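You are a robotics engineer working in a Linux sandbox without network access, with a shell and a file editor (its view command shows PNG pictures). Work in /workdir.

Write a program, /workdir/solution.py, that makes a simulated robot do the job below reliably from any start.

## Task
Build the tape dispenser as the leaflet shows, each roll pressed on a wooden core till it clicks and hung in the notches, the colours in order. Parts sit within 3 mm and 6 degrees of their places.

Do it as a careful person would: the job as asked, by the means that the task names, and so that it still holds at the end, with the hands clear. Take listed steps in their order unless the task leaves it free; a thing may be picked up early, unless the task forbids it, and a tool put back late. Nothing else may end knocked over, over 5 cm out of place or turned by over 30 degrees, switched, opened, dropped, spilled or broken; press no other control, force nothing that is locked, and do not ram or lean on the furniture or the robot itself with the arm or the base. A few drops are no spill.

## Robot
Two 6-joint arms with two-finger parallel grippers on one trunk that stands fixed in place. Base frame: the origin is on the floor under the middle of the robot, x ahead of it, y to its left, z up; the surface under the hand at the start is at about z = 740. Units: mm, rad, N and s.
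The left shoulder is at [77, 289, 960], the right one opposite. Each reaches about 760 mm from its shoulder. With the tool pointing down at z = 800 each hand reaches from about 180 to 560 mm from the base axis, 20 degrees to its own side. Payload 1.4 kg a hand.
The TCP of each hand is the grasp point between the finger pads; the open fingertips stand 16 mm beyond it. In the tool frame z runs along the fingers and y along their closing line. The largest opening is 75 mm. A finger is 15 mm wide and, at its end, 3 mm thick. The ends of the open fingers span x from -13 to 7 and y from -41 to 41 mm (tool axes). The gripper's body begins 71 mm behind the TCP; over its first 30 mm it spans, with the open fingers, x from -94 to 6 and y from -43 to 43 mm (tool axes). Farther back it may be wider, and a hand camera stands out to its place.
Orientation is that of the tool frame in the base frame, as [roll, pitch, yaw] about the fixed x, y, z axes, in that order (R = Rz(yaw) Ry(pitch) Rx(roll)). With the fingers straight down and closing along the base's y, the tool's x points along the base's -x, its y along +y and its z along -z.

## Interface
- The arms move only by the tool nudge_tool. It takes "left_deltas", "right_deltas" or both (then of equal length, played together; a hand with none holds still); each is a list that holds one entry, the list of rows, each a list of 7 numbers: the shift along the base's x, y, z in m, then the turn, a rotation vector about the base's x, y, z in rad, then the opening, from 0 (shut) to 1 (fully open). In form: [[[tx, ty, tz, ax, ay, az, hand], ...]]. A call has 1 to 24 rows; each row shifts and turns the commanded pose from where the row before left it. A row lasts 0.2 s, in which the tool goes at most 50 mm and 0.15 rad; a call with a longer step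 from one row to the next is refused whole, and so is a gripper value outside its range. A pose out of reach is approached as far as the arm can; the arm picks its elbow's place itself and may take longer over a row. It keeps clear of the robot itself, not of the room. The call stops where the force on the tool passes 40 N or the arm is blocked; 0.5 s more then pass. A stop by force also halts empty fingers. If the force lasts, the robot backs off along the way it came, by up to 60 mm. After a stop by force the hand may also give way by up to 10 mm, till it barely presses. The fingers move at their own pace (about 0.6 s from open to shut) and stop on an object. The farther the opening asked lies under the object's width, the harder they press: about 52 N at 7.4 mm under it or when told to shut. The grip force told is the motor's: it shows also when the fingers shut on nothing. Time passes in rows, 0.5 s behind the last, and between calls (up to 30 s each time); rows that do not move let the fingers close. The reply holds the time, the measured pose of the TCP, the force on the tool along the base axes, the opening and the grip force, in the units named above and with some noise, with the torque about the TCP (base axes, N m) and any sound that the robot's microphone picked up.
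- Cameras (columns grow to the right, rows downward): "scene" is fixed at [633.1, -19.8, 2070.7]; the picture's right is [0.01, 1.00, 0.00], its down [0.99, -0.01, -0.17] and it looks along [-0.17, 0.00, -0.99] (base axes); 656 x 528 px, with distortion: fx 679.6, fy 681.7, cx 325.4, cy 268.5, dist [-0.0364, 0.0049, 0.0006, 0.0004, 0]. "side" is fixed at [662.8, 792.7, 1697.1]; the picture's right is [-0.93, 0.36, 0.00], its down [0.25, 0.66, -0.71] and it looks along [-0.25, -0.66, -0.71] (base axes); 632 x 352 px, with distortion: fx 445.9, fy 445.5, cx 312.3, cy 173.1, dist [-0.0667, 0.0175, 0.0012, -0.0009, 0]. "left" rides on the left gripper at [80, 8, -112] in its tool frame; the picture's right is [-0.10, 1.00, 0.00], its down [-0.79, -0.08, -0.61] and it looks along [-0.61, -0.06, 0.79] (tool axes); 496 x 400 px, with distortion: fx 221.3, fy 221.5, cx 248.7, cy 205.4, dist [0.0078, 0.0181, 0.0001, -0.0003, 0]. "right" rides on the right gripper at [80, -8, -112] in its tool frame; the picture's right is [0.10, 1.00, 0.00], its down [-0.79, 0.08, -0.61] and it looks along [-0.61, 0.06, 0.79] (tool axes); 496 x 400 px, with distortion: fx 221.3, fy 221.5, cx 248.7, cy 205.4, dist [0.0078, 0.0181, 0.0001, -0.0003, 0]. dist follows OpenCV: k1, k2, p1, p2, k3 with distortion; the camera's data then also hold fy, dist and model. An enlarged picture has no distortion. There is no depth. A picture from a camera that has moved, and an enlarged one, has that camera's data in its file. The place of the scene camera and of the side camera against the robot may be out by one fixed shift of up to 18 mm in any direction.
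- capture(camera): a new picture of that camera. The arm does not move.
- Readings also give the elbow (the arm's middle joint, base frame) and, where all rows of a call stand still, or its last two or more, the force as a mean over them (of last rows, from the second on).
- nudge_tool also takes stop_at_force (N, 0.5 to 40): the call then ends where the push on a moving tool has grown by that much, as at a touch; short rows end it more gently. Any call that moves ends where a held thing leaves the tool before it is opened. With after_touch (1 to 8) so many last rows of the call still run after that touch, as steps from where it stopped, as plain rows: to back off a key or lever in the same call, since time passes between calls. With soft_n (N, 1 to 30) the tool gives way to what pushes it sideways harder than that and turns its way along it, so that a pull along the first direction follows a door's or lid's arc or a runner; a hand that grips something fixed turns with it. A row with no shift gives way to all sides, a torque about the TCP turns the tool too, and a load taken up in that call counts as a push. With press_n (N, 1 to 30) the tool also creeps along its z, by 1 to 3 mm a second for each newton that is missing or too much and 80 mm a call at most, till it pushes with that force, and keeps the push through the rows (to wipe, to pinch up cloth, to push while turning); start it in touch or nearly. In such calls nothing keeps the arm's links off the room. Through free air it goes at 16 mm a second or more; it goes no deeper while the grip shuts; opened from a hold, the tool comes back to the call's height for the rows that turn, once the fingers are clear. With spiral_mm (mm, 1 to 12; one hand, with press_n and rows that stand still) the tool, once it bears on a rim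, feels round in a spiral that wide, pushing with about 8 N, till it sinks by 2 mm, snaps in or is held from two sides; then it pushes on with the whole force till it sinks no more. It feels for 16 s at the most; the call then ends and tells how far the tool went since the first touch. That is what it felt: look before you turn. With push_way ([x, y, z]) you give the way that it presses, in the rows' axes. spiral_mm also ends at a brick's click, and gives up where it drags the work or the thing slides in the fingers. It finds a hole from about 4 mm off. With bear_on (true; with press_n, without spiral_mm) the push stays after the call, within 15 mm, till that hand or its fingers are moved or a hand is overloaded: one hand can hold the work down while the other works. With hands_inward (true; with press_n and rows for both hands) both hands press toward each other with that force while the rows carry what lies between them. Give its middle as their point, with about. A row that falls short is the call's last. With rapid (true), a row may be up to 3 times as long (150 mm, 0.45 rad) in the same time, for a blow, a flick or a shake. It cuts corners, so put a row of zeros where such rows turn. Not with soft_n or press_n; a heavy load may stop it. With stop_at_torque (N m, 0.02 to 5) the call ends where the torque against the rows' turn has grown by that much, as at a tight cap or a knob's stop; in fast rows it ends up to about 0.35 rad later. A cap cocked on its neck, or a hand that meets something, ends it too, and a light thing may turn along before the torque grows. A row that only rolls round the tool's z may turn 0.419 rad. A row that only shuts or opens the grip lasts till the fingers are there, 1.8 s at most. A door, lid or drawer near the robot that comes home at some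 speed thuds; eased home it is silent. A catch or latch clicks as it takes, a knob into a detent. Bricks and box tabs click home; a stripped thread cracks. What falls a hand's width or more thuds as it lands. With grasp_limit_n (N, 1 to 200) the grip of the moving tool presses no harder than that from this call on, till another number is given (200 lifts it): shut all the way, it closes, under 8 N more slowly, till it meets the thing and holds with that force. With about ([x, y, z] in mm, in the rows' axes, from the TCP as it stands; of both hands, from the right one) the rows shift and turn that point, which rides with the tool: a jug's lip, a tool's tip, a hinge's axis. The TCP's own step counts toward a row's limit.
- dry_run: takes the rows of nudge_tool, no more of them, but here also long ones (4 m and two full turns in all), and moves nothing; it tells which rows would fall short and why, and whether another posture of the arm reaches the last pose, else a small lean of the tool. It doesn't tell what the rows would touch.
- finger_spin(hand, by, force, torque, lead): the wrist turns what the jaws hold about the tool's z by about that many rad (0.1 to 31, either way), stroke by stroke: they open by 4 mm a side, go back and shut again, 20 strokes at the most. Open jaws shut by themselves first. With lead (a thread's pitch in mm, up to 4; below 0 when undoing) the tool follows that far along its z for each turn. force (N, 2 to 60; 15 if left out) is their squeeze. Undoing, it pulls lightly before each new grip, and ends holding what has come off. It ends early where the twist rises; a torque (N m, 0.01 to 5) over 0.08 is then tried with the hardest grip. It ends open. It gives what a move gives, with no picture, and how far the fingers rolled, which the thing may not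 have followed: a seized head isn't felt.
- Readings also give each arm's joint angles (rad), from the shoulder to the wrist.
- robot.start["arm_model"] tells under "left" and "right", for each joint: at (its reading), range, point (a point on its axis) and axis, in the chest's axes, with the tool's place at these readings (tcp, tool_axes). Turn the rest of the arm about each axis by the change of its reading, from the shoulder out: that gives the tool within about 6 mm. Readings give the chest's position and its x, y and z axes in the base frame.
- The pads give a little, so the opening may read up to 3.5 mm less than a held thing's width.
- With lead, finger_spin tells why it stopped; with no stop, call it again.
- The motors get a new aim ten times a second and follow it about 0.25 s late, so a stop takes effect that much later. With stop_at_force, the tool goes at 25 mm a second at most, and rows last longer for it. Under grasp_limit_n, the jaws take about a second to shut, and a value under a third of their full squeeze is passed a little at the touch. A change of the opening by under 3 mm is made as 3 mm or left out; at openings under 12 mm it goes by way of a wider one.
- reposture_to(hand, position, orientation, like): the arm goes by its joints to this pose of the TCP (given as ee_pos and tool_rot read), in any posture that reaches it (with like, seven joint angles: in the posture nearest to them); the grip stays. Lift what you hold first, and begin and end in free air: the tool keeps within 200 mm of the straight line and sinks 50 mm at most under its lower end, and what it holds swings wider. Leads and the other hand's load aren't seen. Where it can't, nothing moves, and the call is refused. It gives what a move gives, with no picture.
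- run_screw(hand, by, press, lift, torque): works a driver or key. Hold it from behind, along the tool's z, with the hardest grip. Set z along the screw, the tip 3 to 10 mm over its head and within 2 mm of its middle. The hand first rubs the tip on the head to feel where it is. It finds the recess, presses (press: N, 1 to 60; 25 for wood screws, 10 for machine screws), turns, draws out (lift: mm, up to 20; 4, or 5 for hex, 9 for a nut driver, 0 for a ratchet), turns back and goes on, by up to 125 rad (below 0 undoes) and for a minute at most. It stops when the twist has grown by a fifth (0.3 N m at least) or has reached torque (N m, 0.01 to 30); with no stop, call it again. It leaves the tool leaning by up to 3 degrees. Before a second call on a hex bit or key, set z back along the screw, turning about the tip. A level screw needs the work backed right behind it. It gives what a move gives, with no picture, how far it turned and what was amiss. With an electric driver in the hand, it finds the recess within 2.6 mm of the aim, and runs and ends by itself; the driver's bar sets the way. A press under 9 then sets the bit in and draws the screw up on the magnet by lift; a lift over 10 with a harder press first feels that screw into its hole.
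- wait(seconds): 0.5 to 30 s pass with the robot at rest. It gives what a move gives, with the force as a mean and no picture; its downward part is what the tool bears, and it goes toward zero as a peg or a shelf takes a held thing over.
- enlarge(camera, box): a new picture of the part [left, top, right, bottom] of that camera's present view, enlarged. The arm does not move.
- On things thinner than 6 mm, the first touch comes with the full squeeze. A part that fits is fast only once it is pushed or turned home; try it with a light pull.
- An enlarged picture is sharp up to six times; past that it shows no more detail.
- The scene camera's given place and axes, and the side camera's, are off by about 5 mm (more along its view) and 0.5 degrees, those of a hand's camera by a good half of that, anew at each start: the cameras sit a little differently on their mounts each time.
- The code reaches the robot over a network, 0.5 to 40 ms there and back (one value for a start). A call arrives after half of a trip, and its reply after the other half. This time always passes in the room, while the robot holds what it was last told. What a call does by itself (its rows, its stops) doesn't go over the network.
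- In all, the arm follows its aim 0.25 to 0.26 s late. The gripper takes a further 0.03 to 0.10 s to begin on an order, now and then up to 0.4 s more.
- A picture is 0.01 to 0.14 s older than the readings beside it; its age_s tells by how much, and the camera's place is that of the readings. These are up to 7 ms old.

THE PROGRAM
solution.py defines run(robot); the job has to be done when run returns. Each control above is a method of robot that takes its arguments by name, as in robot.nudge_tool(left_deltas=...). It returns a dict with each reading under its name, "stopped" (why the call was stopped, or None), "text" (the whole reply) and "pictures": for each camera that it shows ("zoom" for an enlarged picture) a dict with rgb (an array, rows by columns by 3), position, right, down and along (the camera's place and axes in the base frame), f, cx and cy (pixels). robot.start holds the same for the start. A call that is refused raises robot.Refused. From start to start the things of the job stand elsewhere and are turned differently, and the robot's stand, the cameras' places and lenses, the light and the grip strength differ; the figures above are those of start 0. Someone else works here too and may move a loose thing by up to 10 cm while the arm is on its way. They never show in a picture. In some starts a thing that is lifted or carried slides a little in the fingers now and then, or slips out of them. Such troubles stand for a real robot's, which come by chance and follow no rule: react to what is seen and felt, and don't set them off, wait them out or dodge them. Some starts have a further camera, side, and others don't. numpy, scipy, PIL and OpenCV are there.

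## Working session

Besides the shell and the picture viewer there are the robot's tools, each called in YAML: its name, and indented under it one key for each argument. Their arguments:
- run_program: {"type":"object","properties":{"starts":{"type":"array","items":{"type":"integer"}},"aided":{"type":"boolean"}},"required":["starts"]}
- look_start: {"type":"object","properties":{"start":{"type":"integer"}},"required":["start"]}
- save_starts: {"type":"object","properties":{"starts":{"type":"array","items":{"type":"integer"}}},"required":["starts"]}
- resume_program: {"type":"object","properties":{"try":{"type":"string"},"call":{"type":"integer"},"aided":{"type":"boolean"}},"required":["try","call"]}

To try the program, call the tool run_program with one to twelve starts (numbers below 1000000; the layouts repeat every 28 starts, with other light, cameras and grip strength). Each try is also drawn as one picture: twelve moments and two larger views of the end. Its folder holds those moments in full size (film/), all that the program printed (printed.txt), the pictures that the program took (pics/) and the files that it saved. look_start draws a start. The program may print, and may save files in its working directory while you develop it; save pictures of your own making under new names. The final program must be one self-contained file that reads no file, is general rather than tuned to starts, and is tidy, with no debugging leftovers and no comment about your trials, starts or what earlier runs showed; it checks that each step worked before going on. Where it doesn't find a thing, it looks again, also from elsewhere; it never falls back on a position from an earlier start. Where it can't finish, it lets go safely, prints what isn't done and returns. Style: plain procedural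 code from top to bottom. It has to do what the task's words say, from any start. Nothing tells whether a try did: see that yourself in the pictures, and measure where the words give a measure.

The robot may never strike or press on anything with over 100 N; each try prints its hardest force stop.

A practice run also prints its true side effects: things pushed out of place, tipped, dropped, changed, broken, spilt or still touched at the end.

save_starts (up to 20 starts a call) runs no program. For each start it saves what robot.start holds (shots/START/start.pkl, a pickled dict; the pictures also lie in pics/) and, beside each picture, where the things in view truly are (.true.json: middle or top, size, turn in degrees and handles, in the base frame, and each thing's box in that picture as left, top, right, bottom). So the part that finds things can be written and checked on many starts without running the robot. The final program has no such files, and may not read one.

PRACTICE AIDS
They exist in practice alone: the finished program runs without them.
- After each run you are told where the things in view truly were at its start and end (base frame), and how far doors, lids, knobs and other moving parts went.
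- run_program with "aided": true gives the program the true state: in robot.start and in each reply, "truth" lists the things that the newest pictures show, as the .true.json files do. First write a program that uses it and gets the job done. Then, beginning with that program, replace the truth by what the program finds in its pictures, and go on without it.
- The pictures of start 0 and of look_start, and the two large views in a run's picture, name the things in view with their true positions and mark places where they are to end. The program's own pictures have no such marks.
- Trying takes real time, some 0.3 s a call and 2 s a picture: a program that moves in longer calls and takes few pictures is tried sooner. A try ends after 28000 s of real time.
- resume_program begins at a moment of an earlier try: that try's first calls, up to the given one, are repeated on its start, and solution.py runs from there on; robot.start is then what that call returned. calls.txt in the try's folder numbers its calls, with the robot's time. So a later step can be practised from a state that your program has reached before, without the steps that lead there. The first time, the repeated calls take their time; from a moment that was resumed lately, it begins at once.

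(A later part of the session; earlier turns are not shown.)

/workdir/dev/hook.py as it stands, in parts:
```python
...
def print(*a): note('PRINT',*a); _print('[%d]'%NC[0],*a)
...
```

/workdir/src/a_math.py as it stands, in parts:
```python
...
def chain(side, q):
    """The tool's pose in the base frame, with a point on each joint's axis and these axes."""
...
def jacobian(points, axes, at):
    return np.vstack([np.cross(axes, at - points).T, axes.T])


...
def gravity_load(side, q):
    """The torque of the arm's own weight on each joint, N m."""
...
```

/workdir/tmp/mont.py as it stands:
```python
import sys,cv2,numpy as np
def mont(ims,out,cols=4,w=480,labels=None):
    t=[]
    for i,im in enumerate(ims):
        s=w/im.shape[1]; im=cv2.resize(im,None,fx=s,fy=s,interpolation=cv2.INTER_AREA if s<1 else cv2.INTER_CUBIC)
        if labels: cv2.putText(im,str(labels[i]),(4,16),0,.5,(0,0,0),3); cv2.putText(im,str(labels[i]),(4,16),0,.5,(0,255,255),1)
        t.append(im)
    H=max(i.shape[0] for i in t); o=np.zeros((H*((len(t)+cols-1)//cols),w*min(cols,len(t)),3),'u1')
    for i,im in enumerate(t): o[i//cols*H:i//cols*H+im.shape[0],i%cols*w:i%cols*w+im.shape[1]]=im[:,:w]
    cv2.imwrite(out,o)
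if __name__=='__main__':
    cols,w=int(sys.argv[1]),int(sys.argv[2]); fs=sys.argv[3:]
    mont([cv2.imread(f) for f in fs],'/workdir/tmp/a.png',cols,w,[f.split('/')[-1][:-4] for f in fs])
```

run_program:
  starts: [21,10,5,8]
  aided: true

```text
start 21: the program ran to its end; ended at 374 s after 205 calls; force stops 0; side effects: none; picture: runs/021_start21/film.png
truly, at the start (base frame, mm): dispenser base middle [506.0, 61.0, 748.0], turned -92.0 degrees; notched cheek middle [515.0, 317.0, 772.0], turned -90.0 degrees; notched cheek middle [515.0, 281.0, 772.0], turned -90.0 degrees; notched cheek middle [515.0, 245.0, 772.0], turned -90.0 degrees; notched cheek middle [515.0, 209.0, 772.0], turned -90.0 degrees; notched cheek middle [515.0, 173.0, 772.0], turned -90.0 degrees; combed rail middle [405.0, 230.0, 757.0], turned -90.0 degrees; wooden core middle [385.0, -103.0, 754.0], turned -17.0 degrees; wooden core middle [444.0, -112.0, 756.0], turned -138.0 degrees; wooden core middle [612.0, -285.0, 754.0], turned -66.0 degrees; wooden core middle [479.0, -178.0, 761.0], turned -90.0 degrees; red tape roll middle [540.0, -273.0, 747.0], turned 65.0 degrees; yellow tape roll middle [387.0, 95.0, 747.0], turned -107.0 degrees; green tape roll middle [352.0, -245.0, 747.0], turned -99.0 degrees; blue tape roll middle [352.0, 18.0, 747.0], turned 102.0 degrees; front cover middle [397.0, -454.0, 755.0], turned -89.0 degrees
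truly, at the end (base frame, mm): dispenser base middle [506.0, 61.0, 748.0], turned -93.0 degrees; notched cheek middle [508.0, 119.0, 774.0], turned -93.0 degrees; notched cheek middle [507.0, 90.0, 774.0], turned -93.0 degrees; notched cheek middle [505.0, 61.0, 774.0], turned -92.0 degrees; notched cheek middle [505.0, 32.0, 774.0], turned -93.0 degrees; notched cheek middle [502.0, 3.0, 774.0], turned -93.0 degrees; combed rail middle [405.0, 230.0, 757.0], turned -90.0 degrees; wooden core middle [385.0, -103.0, 754.0], turned -17.0 degrees; wooden core middle [444.0, -112.0, 756.0], turned -138.0 degrees; wooden core middle [612.0, -285.0, 754.0], turned -66.0 degrees; wooden core middle [479.0, -178.0, 761.0], turned -90.0 degrees; red tape roll middle [540.0, -273.0, 747.0], turned 65.0 degrees; yellow tape roll middle [387.0, 95.0, 747.0], turned -107.0 degrees; green tape roll middle [352.0, -245.0, 747.0], turned -99.0 degrees; blue tape roll middle [352.0, 18.0, 747.0], turned 102.0 degrees; leaflet middle [683.0, 53.0, 873.0], turned -88.0 degrees
[205] ^^^^^^^^^^^^^^^^^^^^^^^^^^^^^^
  File "solution.py", line 1668, in fetch
    pick(plan[1], thing, *plan[2:])
    ~~~~^^^^^^^^^^^^^^^^^^^^^^^^^^^
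  File "solution.py", line 1929, in f
    r=g(*a,**k)
  File "solution.py", line 1589, in pick
    track(arm, thing, look_at(arm, thing))
    ~~~~~^^^^^^^^^^^^^^^^^^^^^^^^^^^^^^^^^
  File "solution.py", line 1527, in track
    play = play_of(thing) * (scale, scale, 1, 1, 1, scale)
           ~~~~~~~^^^^^^^
  File "solution.py", line 1515, in play_of
    if thing.on is not None and thing.shape in (CHEEK, RAIL):
                                ^^^^^^^^^^^^^^^^^^^^^^^^^^^^
ValueError: operands could not be broadcast together with shapes (53,4) (42,4)

start 10: the program ran to its end; ended at 366 s after 197 calls; force stops 0; side effects: none; picture: runs/021_start10/film.png
truly, at the start (base frame, mm): dispenser base middle [519.0, 19.0, 748.0], turned -95.0 degrees; notched cheek middle [515.0, 317.0, 772.0], turned -90.0 degrees; notched cheek middle [515.0, 281.0, 772.0], turned -90.0 degrees; notched cheek middle [515.0, 245.0, 772.0], turned -90.0 degrees; notched cheek middle [515.0, 209.0, 772.0], turned -90.0 degrees; notched cheek middle [515.0, 173.0, 772.0], turned -90.0 degrees; combed rail middle [405.0, 230.0, 757.0], turned -90.0 degrees; wooden core middle [550.0, -298.0, 754.0], turned 170.0 degrees; wooden core middle [411.0, 19.0, 754.0], turned 108.0 degrees; wooden core middle [559.0, -220.0, 754.0], turned 147.0 degrees; wooden core middle [398.0, 78.0, 754.0], turned 77.0 degrees; red tape roll middle [364.0, -83.0, 747.0], turned -88.0 degrees; yellow tape roll middle [335.0, 14.0, 747.0], turned -82.0 degrees; green tape roll middle [650.0, -234.0, 747.0], turned -29.0 degrees; blue tape roll middle [420.0, -211.0, 747.0], turned -56.0 degrees; orange paper block middle [385.0, -535.0, 755.0], turned -91.0 degrees
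truly, at the end (base frame, mm): dispenser base middle [519.0, 20.0, 748.0], turned -95.0 degrees; notched cheek middle [524.0, 78.0, 774.0], turned -95.0 degrees; notched cheek middle [521.0, 49.0, 774.0], turned -95.0 degrees; notched cheek middle [519.0, 20.0, 774.0], turned -95.0 degrees; notched cheek middle [516.0, -9.0, 774.0], turned -95.0 degrees; notched cheek middle [514.0, -38.0, 774.0], turned -95.0 degrees; combed rail middle [405.0, 230.0, 757.0], turned -90.0 degrees; wooden core middle [550.0, -298.0, 754.0], turned 170.0 degrees; wooden core middle [411.0, 19.0, 754.0], turned 108.0 degrees; wooden core middle [559.0, -220.0, 754.0], turned 147.0 degrees; wooden core middle [398.0, 78.0, 754.0], turned 77.0 degrees; red tape roll middle [364.0, -83.0, 747.0], turned -88.0 degrees; yellow tape roll middle [335.0, 14.0, 747.0], turned -82.0 degrees; green tape roll middle [650.0, -234.0, 747.0], turned -29.0 degrees; blue tape roll middle [420.0, -211.0, 747.0], turned -56.0 degrees; leaflet middle [691.0, 40.0, 873.0], turned -90.0 degrees
[197] ^^^^^^^^^^^^^^^^^^^^^^^^^^^^^^
  File "solution.py", line 1668, in fetch
    pick(plan[1], thing, *plan[2:])
    ~~~~^^^^^^^^^^^^^^^^^^^^^^^^^^^
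  File "solution.py", line 1929, in f
    r=g(*a,**k)
  File "solution.py", line 1589, in pick
    track(arm, thing, look_at(arm, thing))
    ~~~~~^^^^^^^^^^^^^^^^^^^^^^^^^^^^^^^^^
  File "solution.py", line 1527, in track
    play = play_of(thing) * (scale, scale, 1, 1, 1, scale)
           ~~~~~~~^^^^^^^
  File "solution.py", line 1515, in play_of
    if thing.on is not None and thing.shape in (CHEEK, RAIL):
                                ^^^^^^^^^^^^^^^^^^^^^^^^^^^^
ValueError: operands could not be broadcast together with shapes (53,4) (42,4)

start 5: the program ran to its end; ended at 375 s after 202 calls; force stops 0; side effects: none; picture: runs/021_start5/film.png
truly, at the start (base frame, mm): dispenser base middle [497.0, -88.0, 748.0], turned -146.0 degrees; notched cheek middle [694.0, 107.0, 772.0], turned -135.0 degrees; notched cheek middle [669.0, 82.0, 772.0], turned -135.0 degrees; notched cheek middle [643.0, 57.0, 772.0], turned -135.0 degrees; notched cheek middle [618.0, 31.0, 772.0], turned -135.0 degrees; notched cheek middle [593.0, 6.0, 772.0], turned -135.0 degrees; combed rail middle [555.0, 124.0, 757.0], turned -135.0 degrees; wooden core middle [424.0, -214.0, 761.0], turned -135.0 degrees; wooden core middle [355.0, -307.0, 755.0], turned 157.0 degrees; wooden core middle [454.0, 65.0, 754.0], turned 180.0 degrees; wooden core middle [347.0, -95.0, 754.0], turned -152.0 degrees; red tape roll middle [458.0, -433.0, 747.0], turned -61.0 degrees; yellow tape roll middle [404.0, -16.0, 747.0], turned -170.0 degrees; green tape roll middle [209.0, -203.0, 747.0], turned -120.0 degrees; blue tape roll middle [296.0, -21.0, 747.0], turned -4.0 degrees; leaflet middle [638.0, -198.0, 873.0], turned -136.0 degrees
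truly, at the end (base frame, mm): dispenser base middle [497.0, -88.0, 748.0], turned -146.0 degrees; notched cheek middle [545.0, -57.0, 774.0], turned -146.0 degrees; notched cheek middle [521.0, -73.0, 774.0], turned -146.0 degrees; notched cheek middle [497.0, -89.0, 774.0], turned -146.0 degrees; notched cheek middle [473.0, -105.0, 774.0], turned -146.0 degrees; notched cheek middle [449.0, -121.0, 774.0], turned -146.0 degrees; combed rail middle [555.0, 124.0, 757.0], turned -135.0 degrees; wooden core middle [424.0, -214.0, 761.0], turned -135.0 degrees; wooden core middle [454.0, 65.0, 754.0], turned 180.0 degrees; wooden core middle [347.0, -95.0, 754.0], turned -152.0 degrees; red tape roll middle [458.0, -433.0, 747.0], turned -61.0 degrees; yellow tape roll middle [404.0, -16.0, 747.0], turned -170.0 degrees; green tape roll middle [209.0, -203.0, 747.0], turned -120.0 degrees; blue tape roll middle [296.0, -21.0, 747.0], turned -4.0 degrees; leaflet middle [638.0, -198.0, 873.0], turned -136.0 degrees
[202] ^^^^^^^^^^^^^^^^^^^^^^^^^^^^^^
  File "solution.py", line 1668, in fetch
    pick(plan[1], thing, *plan[2:])
    ~~~~^^^^^^^^^^^^^^^^^^^^^^^^^^^
  File "solution.py", line 1929, in f
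    r=g(*a,**k)
  File "solution.py", line 1589, in pick
    track(arm, thing, look_at(arm, thing))
    ~~~~~^^^^^^^^^^^^^^^^^^^^^^^^^^^^^^^^^
  File "solution.py", line 1527, in track
    play = play_of(thing) * (scale, scale, 1, 1, 1, scale)
           ~~~~~~~^^^^^^^
  File "solution.py", line 1515, in play_of
    if thing.on is not None and thing.shape in (CHEEK, RAIL):
                                ^^^^^^^^^^^^^^^^^^^^^^^^^^^^
ValueError: operands could not be broadcast together with shapes (53,4) (42,4)

start 8: the program ran to its end; ended at 323 s after 175 calls; force stops 0; side effects: disp cheek is still touched; picture: runs/021_start8/film.png
truly, at the start (base frame, mm): dispenser base middle [483.0, -88.0, 748.0], turned -135.0 degrees; notched cheek middle [694.0, 107.0, 772.0], turned -135.0 degrees; notched cheek middle [669.0, 82.0, 772.0], turned -135.0 degrees; notched cheek middle [643.0, 57.0, 772.0], turned -135.0 degrees; notched cheek middle [618.0, 31.0, 772.0], turned -135.0 degrees; notched cheek middle [593.0, 6.0, 772.0], turned -135.0 degrees; combed rail middle [555.0, 124.0, 757.0], turned -135.0 degrees; wooden core middle [340.0, -24.0, 754.0], turned -115.0 degrees; wooden core middle [386.0, 49.0, 754.0], turned -137.0 degrees; wooden core middle [286.0, -200.0, 756.0], turned 146.0 degrees; wooden core middle [467.0, 26.0, 754.0], turned 35.0 degrees; red tape roll middle [321.0, -359.0, 747.0], turned -178.0 degrees; yellow tape roll middle [438.0, 97.0, 747.0], turned 161.0 degrees; green tape roll middle [206.0, -249.0, 747.0], turned -131.0 degrees; blue tape roll middle [281.0, -66.0, 747.0], turned -112.0 degrees; pink paper block middle [232.0, -404.0, 755.0], turned -136.0 degrees
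truly, at the end (base frame, mm): dispenser base middle [483.0, -89.0, 748.0], turned -135.0 degrees; notched cheek middle [694.0, 107.0, 772.0], turned -135.0 degrees; notched cheek middle [669.0, 82.0, 772.0], turned -135.0 degrees; notched cheek middle [642.0, 58.0, 817.0], turned -135.0 degrees; notched cheek middle [463.0, -110.0, 774.0], turned -135.0 degrees; notched cheek middle [443.0, -131.0, 774.0], turned -135.0 degrees; combed rail middle [555.0, 124.0, 757.0], turned -135.0 degrees; wooden core middle [340.0, -24.0, 754.0], turned -115.0 degrees; wooden core middle [386.0, 49.0, 754.0], turned -137.0 degrees; wooden core middle [286.0, -200.0, 756.0], turned 146.0 degrees; wooden core middle [467.0, 26.0, 754.0], turned 35.0 degrees; yellow tape roll middle [438.0, 97.0, 747.0], turned 161.0 degrees; green tape roll middle [206.0, -249.0, 747.0], turned -131.0 degrees; blue tape roll middle [281.0, -66.0, 747.0], turned -112.0 degrees; leaflet middle [628.0, -194.0, 873.0], turned -132.0 degrees; green paper block middle [163.0, -451.0, 755.0], turned -136.0 degrees
[175] mishap: the cheek cannot be handed over
[175] mishap: the cheek cannot be handed over
[175] mishap: the cheek cannot be handed over
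[175] mishap: the cheek cannot be handed over
[175] not done: gave up
```

```bash
cd /workdir && sed -n 19,75p runs/021_start21/debug.txt | cut -c1-150; echo; tail -22 runs/021_start8/debug.txt | cut -c1-150
```

```text
registered [0.48 0.81]
 -> None
fit_cheek cheek 58.0  (call 52, t 121, real 173)
  pick left cheek  (call 52, t 121, real 173)
    sight 58 left n=0 jump [-0.0 0.0 -0.0 | 0.0 0.0 0.0] tcp [179.6 177.2  95.8] w 23.5
      fit cheek 0.70/237 [-0.8 -0.9 -0.8 | 0.0 -0.3 -0.1] +- [0.4 0.8 1. ] ERR [-1.2  -0.8  -0.83] tilt 0/0.3
    sight 60 left n=0 jump [-0.0 -0.0 -0.0 | 0.0 -0.0 -0.0] tcp [181.6 180.8  79.1] w 23.5
      fit cheek 0.70/238 [1.0 1.3 -0.5 | -0.1 -0.4 -0.4] +- [0.4 0.9 0.8] ERR [ 0.24  1.19 -0.55] tilt 0/0.6
    sight 65 left n=231 jump [0.3 0.1 -1.5 | -0.1 -0.2 -0.1] tcp [181.2 180.6  89.5] w 9.2
      fit cheek 0.64/228 [-0.8 -0.1 -0.2 | 0.0 0.1 -0.0] +- [0.3 0.1 0.7] ERR [ 1.01 -0.01  2.02] tilt 1/0.9
      fit cheek 0.67/226 [-0.2 -0.0 -3.1 | 0.0 -1.1 -0.0] +- [0.3 0.1 0.6] ERR [ 1.42  0.09 -0.74] tilt 1/0.8
      hold [-1.0 -0.1 -1.0 | 0.0 0.1 -0.0] ERR [ 1.01 -0.01  2.02] tilt 1/0.9
   -> tilt 19 w 9.2 in-hand [-1.0 -0.1 -1.0 | 0.0 0.1 -0.0]
  line_up left  (call 65, t 178, real 197)
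    sight 67 left n=778 jump [0.5 -0.8 -0.7 | -0.1 0.0 -0.1] tcp [352.4 167.2  94.4] w 9.2
      fit cheek 0.55/228 [-0.0 -0.1 0.0 | 0.0 0.1 -0.0] +- [0.3 0.1 0.7] ERR [-0.15  0.03  3.52] tilt 0/0.5
      fit cheek 0.54/226 [0.7 0.0 -2.7 | 0.0 -1.2 0.0] +- [0.3 0.1 0.7] ERR [0.27 0.12 0.91] tilt 0/0.9
      hold [-1.0 0.0 -1.0 | 0.0 0.1 0.0] ERR [-0.15  0.1   3.52] tilt 0/0.5
      fit base 0.87/734 [0.3 -0.5 -0.0 | 0.0 -0.0 0.3] +- [0.1 0.1 0.1] ERR [ 0.09 -0.57  0.17] tilt 0/0.1
    sight 69 left n=912 jump [-0.7 -0.2 -0.8 | -0.1 0.1 0.0] tcp [352.  168.4  69.3] w 9.2
      fit cheek 0.48/229 [0.0 -0.0 0.0 | -0.0 0.1 -0.0] +- [0.3 0.1 0.7] ERR [-0.67 -0.52  2.77] tilt 0/0.3
      fit cheek 0.48/226 [0.7 0.0 -2.7 | -0.0 -1.2 0.0] +- [0.4 0.1 0.7] ERR [-0.25 -0.44  0.18] tilt 0/1.1
      hold [-1.0 0.0 -1.0 | -0.0 0.1 0.0] ERR [-0.7  -0.47  2.76] tilt 0/0.2
      fit base 0.86/715 [0.1 0.1 0.0 | 0.0 -0.0 -0.0] +- [0.1 0.1 0.1] ERR [ 0.2  -0.44  0.18] tilt 0/0.1
    sight 72 left n=956 jump [0.6 -0.6 -0.8 | -0.1 -0.0 -0.1] tcp [351.5 167.2  56.3] w 9.2
      fit cheek 0.49/229 [0.1 -0.0 0.2 | -0.0 0.1 -0.0] +- [0.3 0.1 0.6] ERR [-0.04 -0.02  3.85] tilt 1/0.3
      fit cheek 0.47/226 [0.6 0.0 -2.7 | -0.0 -1.2 0.0] +- [0.5 0.1 0.8] ERR [0.3  0.05 1.08] tilt 1/1.1
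      hold [-1.0 -0.0 -1.0 | 0.0 0.1 0.0] ERR [-0.11  0.01  3.7 ] tilt 1/0.3
      fit base 0.86/681 [-0.1 0.1 0.0 | 0.0 -0.0 0.0] +- [0.1 0.1 0.1] ERR [ 0.11 -0.34  0.21] tilt 0/0.2
    sight 73 left n=971 jump [-0.0 0.0 -0.1 | -0.0 0.0 0.0] tcp [351.5 167.2  56.2] w 9.2
      fit cheek 0.49/229 [0.0 -0.0 0.1 | -0.0 0.1 -0.0] +- [0.4 0.1 0.7] ERR [-0.4   0.01  2.97] tilt 1/0.3
      fit cheek 0.46/226 [0.6 0.0 -2.8 | -0.0 -1.1 0.0] +- [0.4 0.1 0.7] ERR [-0.03  0.07  0.14] tilt 1/1.0
      hold [-1.0 0.0 -1.0 | 0.0 0.1 0.0] ERR [-0.44  0.02  2.85] tilt 1/0.3
      fit base 0.86/681 [0.0 -0.0 0.0 | 0.0 -0.0 -0.0] +- [0.1 0.1 0.1] ERR [ 0.14 -0.35  0.22] tilt 0/0.2
    sight 76 left n=955 jump [-0.2 0.2 -0.1 | 0.0 -0.0 0.0] tcp [351.3 167.8  55.6] w 9.2
      fit cheek 0.53/229 [0.0 -0.0 0.1 | -0.0 0.1 -0.0] +- [0.4 0.1 0.6] ERR [0.13 0.14 3.36] tilt 1/0.2
      fit cheek 0.55/249 [1.5 0.1 -0.4 | -0.0 2.2 0.0] +- [0.5 0.1 0.9] ERR [2.   0.25 2.69] tilt 1/2.2
      hold [-1.0 -0.0 -1.0 | -0.0 0.1 -0.0] ERR [0.08 0.16 3.26] tilt 1/0.2
      fit base 0.85/684 [0.0 0.1 0.0 | 0.0 -0.0 -0.0] +- [0.1 0.1 0.1] ERR [ 0.16 -0.28  0.25] tilt 0/0.2
   -> [-0.3 -0.3 10.8 | -0.1 0.0 0.1]
  bear_down left 3.0  (call 76, t 191, real 210)
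   -> [-0.1 -0.3 -1.4 | 0.1 -0.2 0.1] F [-3.  3.  4.]
  let_go left base  (call 77, t 195, real 214)
  confirm left cheek base  (call 79, t 198, real 216)
    sight 80 left n=629 jump [-0.2 0.7 0.6 | 0.1 -0.0 0.1] tcp [351.7 171.   92. ] w 20.3
      fit base 0.87/741 [0.1 -0.4 -0.0 | 0.0 -0.0 -0.1] +- [0.1 0.1 0.1] ERR [ 0.2  -0.67  0.22] tilt 0/0.2
      fit cheek 0.65/235 [0.0 0.3 0.0 | -0.0 -0.3 -0.3] +- [0.3 0.3 0.2] ERR [ 0.08  0.16 -1.87] tilt 0/0.2
fit_cheek cheek 29.0  (call 80, t 198, real 217)
  pick left cheek  (call 80, t 198, real 217)
    sight 83 left n=299 jump [0.5 0.3 -0.1 | 0.1 -0.1 -0.0] tcp [145.1 179.4  95.2] w 24.4
      fit cheek 0.68/238 [0.4 -0.8 -0.0 | 0.0 -0.3 -0.1] +- [0.3 0.3 0.2] ERR [ 0.13 -0.69 -0.02] tilt 0/0.3
    sight 85 left n=0 jump [-0.0 -0.0 0.0 | -0.0 0.0 -0.0] tcp [145.  180.   80.7] w 24.4
      fit cheek 0.68/241 [0.5 -0.2 0.6 | 0.1 -0.3 -0.1] +- [0.4 0.9 0.8] ERR [ 0.51 -0.95  0.6 ] tilt 0/0.6
    sight 90 left n=138 jump [-0.0 -0.5 0.8 | 0.1 -0.1 -0.0] tcp [145.1 180.8  94.5] w 9.2
      fit cheek 0.65/252 [-0.1 0.1 -0.1 | -0.1 -0.3 0.0] +- [0.3 0.1 0.5] ERR [ 2.    0.33 -0.81] tilt 1/0.7
      fit cheek 0.66/255 [-0.1 0.1 -0.1 | -0.1 -0.5 0.0] +- [0.3 0.1 0.6] ERR [ 1.97  0.33 -0.82] tilt 1/0.8
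      hold [-0.1 0.1 0.5 | -0.1 -0.3 0.0] ERR [ 2.    0.33 -0.81] tilt 1/0.7

    sight 166 left n=0 jump [0.0 -0.0 -0.0 | -0.0 -0.0 0.0] tcp [109.3 180.8  95.5] w 24.2
      fit cheek 0.74/233 [0.3 0.2 -0.7 | -0.1 -0.3 -0.4] +- [0.3 1.2 0.5] ERR [ 0.27  0.71 -0.69] tilt 0/0.3
    sight 168 left n=0 jump [-0.0 0.0 0.0 | -0.0 -0.0 -0.0] tcp [109.2 180.5  81.9] w 24.2
      fit cheek 0.74/235 [0.2 -0.5 -0.0 | 0.1 -0.1 -0.1] +- [0.3 1.4 0.4] ERR [ 0.31 -0.03 -0.05] tilt 0/0.4
    sight 175 left n=61 jump [0.0 -0.5 -1.2 | -0.0 -0.1 -0.1] tcp [110.2 177.1  87.4] w 9.2
      fit cheek 0.76/159 [-1.0 -0.1 0.7 | 0.1 0.2 0.0] +- [0.4 0.1 0.5] ERR [ 0.12 -0.81  1.21] tilt 1/0.9
      fit cheek 0.76/159 [-1.4 -0.1 1.3 | 0.0 0.1 -0.0] +- [0.4 0.1 0.6] ERR [-0.31 -0.84  1.88] tilt 1/0.8
      hold [-3.5 -0.1 -0.2 | 0.1 -0.2 0.0] ERR [ 0.12 -0.81  1.21] tilt 1/0.9
   -> tilt 49 w 9.2 in-hand [-3.5 -0.1 -0.2 | 0.1 -0.2 0.0]
  hand_over left  (call 175, t 323, real 346)
PRINT mishap: the cheek cannot be handed over
fit_cheek cheek 0.0  (call 175, t 323, real 346)
  hand_over left  (call 175, t 323, real 346)
PRINT mishap: the cheek cannot be handed over
fit_cheek cheek 0.0  (call 175, t 323, real 347)
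  hand_over left  (call 175, t 323, real 347)
PRINT mishap: the cheek cannot be handed over
fit_cheek cheek 0.0  (call 175, t 323, real 347)
  hand_over left  (call 175, t 323, real 347)
PRINT mishap: the cheek cannot be handed over
PRINT not done: gave up
END call 175 t 323 real 347 cpu 69
```

```bash
cd /workdir && for s in 21 10 5 8; do echo == $s; grep -A1 -E "line_up|bear_down" runs/021_start$s/debug.txt | grep -E "bear_down" -A1 | grep -- "->" | cut -c1-100; grep -c "sight" runs/021_start$s/debug.txt; grep -B1 "bear_down" runs/021_start$s/debug.txt | grep -- "->" | cut -c1-80 | tr '\n' ' '; echo; tail -1 runs/021_start$s/debug.txt; done
```

```text
== 21
   -> [-0.1 -0.3 -1.4 | 0.1 -0.2 0.1] F [-3.  3.  4.]
   -> [0.2 -0.2 1.0 | -0.1 0.0 -0.0] F [-5.  4.  6.]
   -> [0.1 -0.6 1.5 | -0.2 -0.1 0.0] F [-5.  3.  5.]
   -> [0.0 0.0 0.7 | -0.0 0.0 -0.1] F [ 7. -3.  7.]
   -> [0.7 1.8 4.8 | 0.7 0.1 0.2] F [1. 1. 7.]
   -> [0.4 -0.3 -1.1 | -0.2 -0.1 0.1] F [-0. -0.  4.]
70
   -> [-0.3 -0.3 10.8 | -0.1 0.0 0.1]    -> [0.1 -0.5 12.8 | 0.0 -0.1 -0.2]    -> [0.7 0.5 13.9 | 0.3 -0.3 -0.0]    -> [0.3 -0.5 12.3 | 0.1 -0.1 -0.2]    -> [0.3 -0.1 13.1 | -0.0 -0.1 -0.2]    -> [0.6 2.8 13.4 | 0.2 -0.1 0.0]    -> [0.1 0.4 12.8 | 0.0 -0.0 0.1] 
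END call 205 t 374 real 396 cpu 68
== 10
   -> [0.0 -0.9 1.0 | 0.2 0.4 0.1] F [-2.  2.  5.]
   -> [0.8 -0.5 0.3 | -0.6 0.2 -0.2] F [-6.  4.  3.]
   -> [-0.1 -1.2 0.6 | -0.4 0.1 0.0] F [-2.  2.  6.]
65
   -> [-0.1 0.5 11.9 | 0.2 0.1 -0.1]    -> [-1.3 0.1 11.2 | -0.0 0.1 -0.1]    -> [-0.4 0.2 11.9 | 0.2 -0.0 -0.1]    -> [0.3 -0.2 8.8 | 2.1 -0.0 0.1]    -> [0.0 -0.4 11.6 | -0.2 0.1 0.0]    -> [-0.1 0.5 13.8 | -0.0 -0.2 0.2] 
END call 197 t 366 real 385 cpu 71
== 5
   -> [0.1 -0.1 1.0 | -0.2 0.0 -0.1] F [-4.  3.  7.]
66
   -> [0.3 0.8 13.0 | 0.0 0.1 -0.1]    -> [0.3 -0.2 12.8 | -0.1 0.0 -0.1]    -> [0.6 -0.5 10.2 | -0.0 -0.2 -0.1]    -> [-0.8 -1.1 10.4 | -0.4 -0.2 0.1]    -> [1.2 -1.2 11.3 | -0.1 -0.1 -0.1] 
END call 202 t 375 real 389 cpu 70
== 8
60
   -> [0.4 2.7 15.3 | 0.7 0.1 -0.1]    -> [0.2 0.1 12.5 | 0.1 0.0 -0.0]    -> [-0.6 1.0 13.3 | 0.5 0.0 0.2]    -> [-0.2 0.4 13.1 | 0.1 0.1 -0.0]    -> [0.0 -2.9 7.7 | -0.1 0.0 -0.0] 
END call 175 t 323 real 347 cpu 69
```

```bash
cd /workdir && cat > tmp/sends.py <<'EOF'
exec(open('/workdir/tmp/lib.py').read())
run,s,a,b=sys.argv[1:5]
L=pickle.load(open(f'/workdir/runs/{run}_start{s}/log.pkl','rb')); last={}
f=lambda v:' '.join('%5.1f'%x if abs(x)<99 else '  ***' for x in v*1e3)
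for e in L:
    if e['kind']=='sight' and int(a)<=e['pic'].n<=int(b): print('   sight',e['pic'].n)
    if e['kind']=='send':
        p=last.get(e['arm']); last[e['arm']]=e
        if p and int(a)<=e['n']<=int(b) and e['aim'] is not None:
            sd=1 if e['arm']=='left' else -1
            print(e['n'],'dM',f(e['motors']-p['motors']),'| lag',f(e['aim']-e['motors']),'| dX',(chain(sd,e['motors'])[0]-chain(sd,p['motors'])[0])[:3,3].round(1))
print(last['left']['lag'].T*1e3)
EOF
python tmp/sends.py 021 21 57 77; grep -n -E "line_up|pick|bear" runs/021_start8/debug.txt | cut -c1-60 | tr '\n' ';'
```

```text
57 dM   ***   ***   ***   ***   ***   *** | lag   6.7  13.9 -10.9 -11.4   5.4   0.8 | dX [ 341.8 -313.9 -259.7]
   sight 58
59 dM  -6.8  23.3  40.0 -76.9 -10.4 -15.3 | lag  -5.6  16.8   2.4  -5.1  -6.4  -7.4 | dX [  2.5   1.4 -18.4]
   sight 60
61 dM  -3.4  17.1  -2.0 -14.5  -7.6   0.9 | lag  -7.2  18.0 -12.4  -2.8  -8.9  -3.1 | dX [ 1.7 -0.2 -6.6]
62 dM  -0.6  50.2  31.8 -75.8  -1.7   0.1 | lag  -6.8  14.5   2.5  -4.6  -8.2  -2.3 | dX [ -1.    0.3 -28.1]
63 dM   0.9  -1.1   0.3  -0.5   0.4   0.3 | lag  -0.9   4.9  -4.2  -0.1  -1.1  -2.5 | dX [ 0.1 -0.4  0.4]
64 dM  -2.5 -69.7 -80.7   ***  -0.6   0.2 | lag  -5.0 -19.8  -7.7   4.8  -0.2  -2.4 | dX [ 1.1  0.8 47.1]
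   sight 65
66 dM   ***   ***   ***   ***   ***   *** | lag   5.1   9.0   3.9  -6.9   6.8   2.5 | dX [ -17.3 -177.5    6.4]
   sight 67
68 dM  -6.4  16.5  69.8 -89.4   1.5   8.0 | lag  -7.5   7.2  24.3 -23.4   8.2   0.0 | dX [  2.6   2.4 -25.2]
   sight 69
70 dM   6.3   5.8  23.4 -30.0  -1.0  -0.5 | lag   5.3   4.3  20.6 -19.8  10.4  -3.3 | dX [-2.2 -2.7 -8.5]
71 dM  -0.8   0.1  15.3 -15.2   4.9   0.1 | lag  -0.1  -2.9  15.2 -17.4   6.2  -3.9 | dX [ 0.1  1.5 -3.8]
   sight 72
   sight 73
74 dM  -6.3  -1.4  -3.9   6.8  -1.9  -0.4 | lag  -7.6 -19.5  -2.2  -5.3   2.2  -3.4 | dX [1.5 2.7 1.5]
75 dM   1.7  -0.3   8.8 -13.5   1.2  -0.7 | lag  -2.8 -21.9  13.5 -13.8  -0.8  -3.1 | dX [ 0.2 -1.  -1.8]
   sight 76
77 dM   0.4   9.0  34.0 -48.2  -1.5   0.9 | lag  -1.2  28.9  11.7   0.4  -0.8  -4.7 | dX [ -0.2  -0.4 -12.4]
[[-4.3  -6.37  0.82 -0.4  -2.08 -2.61]
 [ 4.56 17.17  4.4   4.72  4.82  7.91]]
22:  pick left cheek  (call 52, t 126, real 176);32:  line_up left  (call 66, t 183, real 202);69:  bear_down left 3.0  (call 81, t 199, real 220);72:  line_up left  (call 83, t 205, real 225);99:  bear_down left 3.0  (call 94, t 216, real 239);102:  line_up left  (call 96, t 222, real 244);139:  bear_down left 3.0  (call 111, t 237, real 263);148:  pick left cheek  (call 115, t 244, real 269);158:  line_up left  (call 127, t 262, real 283);195:  bear_down left 3.0  (call 142, t 278, real 304);198:  line_up left  (call 144, t 284, real 309);235:  bear_down left 3.0  (call 159, t 299, real 327);244:  pick left cheek  (call 163, t 306, real 334);
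```

```bash
cd /workdir && cat > tmp/lagfit.py <<'EOF'
exec(open('/workdir/tmp/lib.py').read())
def data(run,s,armn):
    L=pickle.load(open(f'/workdir/runs/{run}_start{s}/log.pkl','rb')); D=[]; p=None; sd=1 if armn=='left' else -1
    bad=set(int(l.split('call ')[1].split(',')[0])+1 for l in open(f'/workdir/runs/{run}_start{s}/debug.txt') if 'bear_down' in l)
    for e in L:
        if e['kind']=='send' and e['arm']==armn and e['aim'] is not None:
            if e['stopped']: print('stop',e['n']); break
            if p is not None and e['n'] not in bad:
                dm=e['motors']-p['motors']; da=e['aim']-p['aim']
                T,pts,ax=chain(sd,e['motors'])
                D.append(dict(n=e['n'],lag=e['aim']-e['motors'],dm=dm,da=da,Ji=np.linalg.inv(jacobian(pts,ax,T[:3,3])),load=gravity_load(sd,e['motors']),q=e['motors'],R=T[:3,:3],F=e['F']))
            p=e
    return D
def fitit(D,feats):
    A=[];y=[];J=[]
    for d in D:
        for j in range(6):
            if .004<abs(d['dm'][j]) and np.abs(d['dm']).max()<.25:
                o=np.eye(6)[j]; w=np.sign(d['dm'][j]); r=[o*w]
                if 'b' in feats: r.append(o)
                if 'c' in feats: r.append(d['Ji'][j,:3])
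                if 'r' in feats: r.append(d['Ji'][j,3:]@d['R']*.01)
                if 'g' in feats: r.append(o*d['load'][j])
                if 'l' in feats: r.append(o*abs(d['load'][j])*w)
                if 'v' in feats: r.append(o*np.tanh(d['dm'][j]/.03))
                A.append(np.concatenate(r)); y.append(d['lag'][j]); J.append(j)
    A,y,J=map(np.array,(A,y,J)); x=np.linalg.solve(A.T@A+1e-6*np.eye(A.shape[1]),A.T@y); r=y-A@x
    return x,np.array([r[J==j].std()*1e3 for j in range(6)]),len(y)
if __name__=='__main__':
  for s in(21,10,5,8):
    D=data('021',s,'left')
    for f in('b','bg','c','cr','crg','crgl','crbgl','crgv'):
        x,r,n=fitit(D,f); print(s,f.ljust(6),n,r, x[6:12] if f=='cr' else '', x[:6]*1e3 if f=='cr' else '')
EOF
python tmp/lagfit.py
```

```text
21 b      208 [1.85 4.45 7.45 6.41 1.57 1.42]  
21 bg     208 [1.85 4.29 7.32 6.41 1.13 1.42]  
21 c      208 [1.89 4.4  7.03 6.22 1.73 1.78]  
21 cr     208 [1.85 4.33 6.91 6.17 1.38 1.56] [ 1.14  0.66  2.31  0.33 -0.57  0.17] [ 4.62 17.92  3.64  4.82  4.59  5.13]
21 crg    208 [1.88 4.32 6.79 6.07 2.07 1.62]  
21 crgl   208 [1.88 4.32 6.78 6.05 1.9  1.61]  
21 crbgl  208 [1.85 4.17 6.72 5.99 1.25 1.72]  
21 crgv   208 [1.84 4.26 6.55 5.74 1.51 0.16]  
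10 b      209 [1.3  3.78 6.45 6.47 2.72 2.03]  
10 bg     209 [1.3  3.78 6.37 6.41 2.6  2.03]  
10 c      209 [1.36 3.82 6.26 6.44 3.1  1.95]  
10 cr     209 [1.39 3.82 6.13 6.52 2.73 2.23] [ 0.24 -1.15  2.02  0.34 -0.48 -0.02] [ 5.07 17.12  5.08  3.99  4.54  3.64]
10 crg    209 [1.42 3.77 6.01 6.35 3.1  2.16]  
10 crgl   209 [1.38 3.66 5.91 6.09 3.24 2.2 ]  
10 crbgl  209 [1.46 3.64 5.74 6.05 2.52 1.98]  
10 crgv   209 [1.39 3.74 5.74 6.06 2.83 1.37]  
5 b      204 [ 1.16  5.21 12.31  9.08  1.61  1.16]  
5 bg     204 [ 1.16  5.15 11.97  8.89  1.09  1.16]  
5 c      204 [1.96 4.74 9.7  8.03 1.92 1.15]  
5 cr     204 [2.46 4.13 9.08 7.78 2.12 1.23] [ 2.16 -0.87  2.67 -0.08 -0.51  8.92] [  5.86  18.74   2.15   5.99   5.94 -78.84]
5 crg    204 [2.47 3.29 8.   7.6  3.5  3.37]  
5 crgl   204 [2.27 3.11 7.51 7.53 1.05 2.57]  
5 crbgl  204 [1.82 3.19 6.76 7.39 1.04 2.44]  
5 crgv   204 [2.67 3.33 7.75 7.17 3.27 0.97]  
8 b      202 [0.77 2.98 6.03 6.38 4.08 1.89]  
8 bg     202 [0.77 2.93 5.93 6.26 3.   1.89]  
8 c      202 [0.78 2.99 5.47 6.31 4.05 1.86]  
8 cr     202 [0.78 3.02 5.42 6.28 3.61 2.28] [ 0.51 -0.51  3.13  0.29 -0.58 -0.01] [ 4.28 19.09  4.8   4.13  6.67  7.15]
8 crg    202 [0.96 2.91 5.26 6.25 2.95 1.66]  
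8 crgl   202 [1.03 2.88 5.15 6.23 2.63 1.58]  
8 crbgl  202 [0.92 2.92 5.12 6.17 2.6  1.59]  
8 crgv   202 [0.98 2.78 5.26 6.   2.79 1.63]  
```

```bash
cd /workdir && cat > tmp/lag2.py <<'EOF'
exec(open('/workdir/tmp/lagfit.py').read().split("if __name__")[0])
D=data('021',sys.argv[1],'left'); fr=np.array([4.6,17.5,4.5,4.8,4.6,5])*1e-3
f=lambda v:' '.join('%5.1f'%x if abs(x)<999 else '  ***' for x in v)
for d in D:
    if int(sys.argv[2])<=d['n']<=int(sys.argv[3]) and (np.abs(d['dm'][1:4])>.003).all():
        r=d['lag']-fr*np.sign(d['dm'])*(np.abs(d['dm'])>.003); r[[0,4,5]]=0; x=np.linalg.solve(d['Ji'],r)
        print('%3d'%d['n'],'q',d['q'][1:4],'dM',f(d['dm'][1:4]*1e3),'| res',f(r[1:4]*1e3),'| cart',x[:3].round(1),'%.1f'%(r[1:4].sum()*1e3))
EOF
python tmp/lag2.py 21 10 135
```

```text
 11 q [0.47 1.62 1.16] dM 785.3  28.6 -286.5 | res  -4.6 -10.2  -2.1 | cart [ 3.8 -0.8  2.9] -16.9
 14 q [0.95 0.93 1.14] dM 470.7 -695.0 -26.2 | res  -2.8  -1.5   2.2 | cart [ 0.  -0.1  1.7] -2.1
 17 q [-0.22  2.49  0.41] dM   ***   *** -729.3 | res   9.5   8.8 -10.9 | cart [-1.3  0.1 -4.2] 7.4
 20 q [0.73 1.26 0.8 ] dM 947.5   *** 395.4 | res  -8.4   5.4  -3.3 | cart [-0.1  0.1  2.7] -6.3
 23 q [0.42 1.84 0.78] dM -313.4 576.1 -18.5 | res   3.3   4.3  -4.8 | cart [-0.5  0.3 -2.1] 2.8
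 25 q [0.64 1.36 1.35] dM 221.9 -474.3 565.3 | res  -2.2 -10.0   4.7 | cart [ 1.9 -0.   2.9] -7.5
 27 q [0.33 1.96 0.7 ] dM -312.9 595.5 -649.5 | res   3.9  -0.0  -1.3 | cart [-0.  -0.  -1.2] 2.5
 29 q [0.86 1.03 0.99] dM 535.2 -927.7 289.3 | res -11.6  10.6  -8.7 | cart [ 0.2 -0.3  2.8] -9.7
 32 q [-0.31  1.6   1.44] dM   *** 570.8 446.9 | res   8.3   1.1   2.4 | cart [ 0.2  0.4 -2. ] 11.8
 57 q [0.7  1.44 0.64] dM   *** -165.0 -794.2 | res  -3.6  -6.4  -6.6 | cart [ 3.9 -1.2  3.7] -16.6
 59 q [0.73 1.48 0.57] dM  23.3  40.0 -76.9 | res  -0.7  -2.1  -0.3 | cart [ 0.8 -0.3  0.9] -3.1
 62 q [0.8  1.51 0.48] dM  50.2  31.8 -75.8 | res  -3.0  -2.0   0.2 | cart [ 1.1 -0.3  1.9] -4.8
 64 q [0.72 1.43 0.63] dM -69.7 -80.7 155.3 | res  -2.3  -3.2   0.0 | cart [ 1.3 -0.4  1.9] -5.5
 66 q [1.02 0.86 0.94] dM 296.7 -567.8 307.2 | res  -8.5   8.4 -11.7 | cart [ 1.3 -1.   2.4] -11.8
 68 q [1.04 0.93 0.85] dM  16.5  69.8 -89.4 | res -10.3  19.8 -18.6 | cart [ 0.3 -0.3  0.3] -9.1
 70 q [1.04 0.95 0.82] dM   5.8  23.4 -30.0 | res -13.2  16.1 -15.0 | cart [ 0.8 -0.6  2.8] -12.1
 79 q [1.   0.9  0.89] dM -46.8 -104.1 146.9 | res  -8.3   1.4  -0.8 | cart [ 0.7 -0.5  4. ] -7.8
 82 q [0.67 1.5  0.6 ] dM -336.0 601.3 -288.5 | res   2.5  -2.5  -1.0 | cart [ 0.7 -0.2 -0.4] -0.9
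 84 q [0.69 1.53 0.55] dM  22.0  29.4 -53.7 | res  -1.3  -0.7  -3.6 | cart [ 1.3 -0.3  1. ] -5.6
 86 q [0.71 1.55 0.52] dM  17.2  12.8 -23.7 | res  -5.7  -0.6  -2.0 | cart [ 1.5 -0.3  2.8] -8.4
 87 q [0.75 1.58 0.45] dM  41.7  31.2 -75.9 | res  -2.3   0.1  -4.7 | cart [ 1.5 -0.3  1.2] -7.0
 89 q [0.67 1.5  0.6 ] dM -75.4 -78.4 152.8 | res  -6.8   0.6  -1.7 | cart [ 1.  -0.2  3. ] -7.9
 91 q [0.94 1.02 0.86] dM 263.8 -482.4 263.6 | res -12.4  13.2 -13.2 | cart [ 0.8 -0.6  3. ] -12.4
 93 q [0.95 1.09 0.76] dM  11.7  78.6 -96.1 | res  -4.4   2.6  -5.3 | cart [ 1.  -0.6  1.7] -7.2
 95 q [0.95 1.12 0.74] dM   6.0  22.0 -27.4 | res   0.4 -10.2   4.0 | cart [ 1.7 -1.1  2.5] -5.7
100 q [0.94 1.01 0.87] dM -49.0 -101.1 148.1 | res  -4.4   0.1  -1.7 | cart [ 0.7 -0.5  2.2] -5.9
103 q [0.66 1.53 0.59] dM -282.0 518.1 -274.2 | res  -3.3   1.8  -5.3 | cart [ 1.1 -0.2  1.2] -6.8
105 q [0.68 1.57 0.53] dM  23.3  40.2 -64.1 | res  -8.3   4.8  -8.6 | cart [ 1.5 -0.2  2.7] -12.1
108 q [0.73 1.61 0.42] dM  49.2  27.7 -73.8 | res  -8.9   3.4  -4.0 | cart [ 1.2 -0.2  3.2] -9.5
110 q [0.64 1.54 0.57] dM -84.0 -71.4 150.6 | res  -5.7  -4.2  -0.4 | cart [ 2.1 -0.3  3.7] -10.2
112 q [0.84 1.18 0.77] dM 199.5 -362.2 195.6 | res   4.1 -18.6   4.0 | cart [ 3.5 -2.   3.2] -10.5
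114 q [0.89 1.23 0.69] dM  48.2  46.6 -77.3 | res  -1.7  -8.0  -0.4 | cart [ 2.5 -1.4  3.1] -10.0
116 q [0.91 1.22 0.68] dM  16.7  -6.9  -8.4 | res -12.1   4.4  -8.8 | cart [ 2.3 -1.3  5.1] -16.5
117 q [0.9  1.22 0.66] dM  -5.6   4.0 -19.3 | res  -5.9   4.3  -2.3 | cart [ 0.1 -0.   1.8] -3.8
125 q [0.9  1.24 0.66] dM   5.3  13.0 -15.4 | res   0.2  -4.6   4.7 | cart [ 0.3 -0.2  1. ] 0.2
129 q [0.86 1.14 0.8 ] dM -61.2 -100.2 154.9 | res  -7.1  -0.2  -1.3 | cart [ 1.  -0.6  3.6] -8.6
132 q [0.8  1.26 0.88] dM -59.3 119.5  87.9 | res  -1.4   0.1   2.0 | cart [-0.3  0.   0.6] 0.7
134 q [0.83 1.3  0.83] dM  27.2  43.2 -57.5 | res  -7.6   1.3  -3.6 | cart [ 1.6 -0.1  3. ] -10.0
```

```bash
cd /workdir && cat runs/010_start25/solution.py | tail -42; cat runs/010_start25/printed.txt | cut -c1-200 | head -70
```

```text
def truth_bench():
    r=[t for t in S.robot.start['truth'] if t['name']=='combed rail'][0]
    return pose(rz(np.radians(r['yaw'])),[*r['centre'][:2],740])@pose(None,[-125,-70,0])
def goj(h,T,g=None):
    a=ik(h,S.cmd[h]);b=ik(h,T)
    if b is None: return None
    if a is None: return go(h,T,g)
    n=1
    while True:
        P=[fk(h,a+(b-a)*k/n) for k in range(n+1)]
        if all(np.linalg.norm((B-A)[:3,3])<45 and np.linalg.norm(rotvec(B[:3,:3]@A[:3,:3].T))<.14 for A,B in zip(P,P[1:])): break
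        n+=1
    return send(h,P[1:]+[T],g)
def bdown(B,p,yaw,tilt=0,roll=0):
    return B@pose(down(np.radians(yaw),np.radians(tilt),np.radians(roll)),p)
def run(robot):
    begin(robot); B=truth_bench()
    goj('right',pose(down(-.3),[260,-300,1050]))
    h='left'
    T=bdown(B,(250,60,110),90,15); goj(h,T); q0=ik(h,T)
    def mark(t): S.log.append(('mark',t))
    mark('zero')
    for k in range(6): send(h,[T])
    mark('tiny')
    for k in range(12): send(h,[pose(None,[0,0,.02*(k%2)])@T])
    mark('tiny6')
    for k in range(12): send(h,[pose(None,[0,0,.02*(j%2)])@T for j in range(6)])
    mark('j1')
    for k in range(12): send(h,[fk(h,q0+[.003*(k%2),0,0,0,0,0])])
    mark('j1big')
    for k in range(12): send(h,[fk(h,q0+[.03*(k%2),0,0,0,0,0])])
    mark('updown1')
    for k in range(16): send(h,[pose(None,[0,0,20*(k%2)])@T])
    mark('updown10')
    for k in range(16): send(h,line(S.cmd[h],pose(None,[0,0,20*(k%2)])@T,2))
    mark('updown10+3')
    for k in range(16): P=line(S.cmd[h],pose(None,[0,0,20*(k%2)])@T,2); send(h,P+[P[-1]]*5)
    mark('updownstop')
    for k in range(16): send(h,line(S.cmd[h],pose(None,[0,0,20*(k%2)])@T,2),stop_at_force=30)
    mark('ramp')
    for k in range(40): send(h,[pose(None,[0,0,20-k*.5])@T])
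    end()
```

```bash
cd /workdir && python - <<'EOF'
import pickle,numpy as np
np.set_printoptions(precision=1,suppress=True,linewidth=200)
L=pickle.load(open('runs/010_start25/log.pkl','rb'))
print(type(L),len(L)); print([ (type(x), list(x.keys()) if isinstance(x,dict) else str(x)[:80]) for x in L[5]] if isinstance(L[5],tuple) else list(L[5].keys()))
EOF
grep -n "def send" -A22 dev/x_rig.py
```

```text
<class 'list'> 169
[(<class 'str'>, 'move'), (<class 'str'>, 'left'), (<class 'numpy.ndarray'>, '[[ -0.7   0.7   0.2 459.5]\n [  0.7   0.7  -0.2  42.7]\n [ -0.3   0.   -1.  850. ]'), (<class 'dict'>, ['stopped', 'text', 'time_s', 'left_ee_pos', 'left_tool_rot', 'left_contact_force', 'left_mean force', 'left_wrist_torque', 'left_grip_width', 'left_finger_force', 'left_joint angles', 'left_elbow', 'right_ee_pos', 'right_tool_rot', 'right_contact_force', 'right_mean force', 'right_wrist_torque', 'right_grip_width', 'right_finger_force', 'right_joint angles', 'right_elbow', "left joints allow a turn about the tool's z of", 'chest position', 'chest axes', 'truth'])]
6:def send(h,poses,g=None,**kw):
7-    if g is not None: S.g[h]=g
8-    rows=[]
9-    for T in poses:
10-        rows.append([*((T[:3,3]-S.cmd[h][:3,3])/1000),*rotvec(T[:3,:3]@S.cmd[h][:3,:3].T),S.g[h]]); S.cmd[h]=T
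11-    for i in range(0,len(rows),24):
12-        S.r=S.robot.nudge_tool(**{h+'_deltas':[[[float(x) for x in w] for w in rows[i:i+24]]]},**kw)
13-        S.log.append(('move',h,poses[min(i+23,len(poses)-1)],{k:v for k,v in S.r.items() if k not in('pictures',)}))
14-        if S.r['stopped']: print('STOP',S.r['stopped']); S.cmd[h]=read_pose(S.r,h); break
15-    return S.r
16-def line(A,B,step=40,turn=.13):
17-    w=rotvec(B[:3,:3]@A[:3,:3].T); n=int(max(1,np.ceil(np.linalg.norm(B[:3,3]-A[:3,3])/step),np.ceil(np.linalg.norm(w)/turn)))
18-    return [pose(rot(w*k/n)@A[:3,:3],A[:3,3]+(B[:3,3]-A[:3,3])*k/n) for k in range(1,n+1)]
19-def go(h,T,g=None,step=40,**kw):
20-    if ik(h,T) is None: print('no ik',T[:3,3]); return None
21-    return send(h,line(S.cmd[h],T,step)+[T],g,**kw)
22-def snap(cam,box=None,tag=''):
23-    r=S.robot.capture(camera=cam) if box is None else S.robot.enlarge(camera=cam,box=[int(b) for b in box])
24-    p=list(r['pictures'].values())[0]
25-    S.log.append(('pic',cam,tag,p,{k:v for k,v in S.r.items() if k!='pictures'},dict(S.cmd)))
26-    return p
27-def end(): pickle.dump(S.log,open('log.pkl','wb'))
28-def truth_bench():
```

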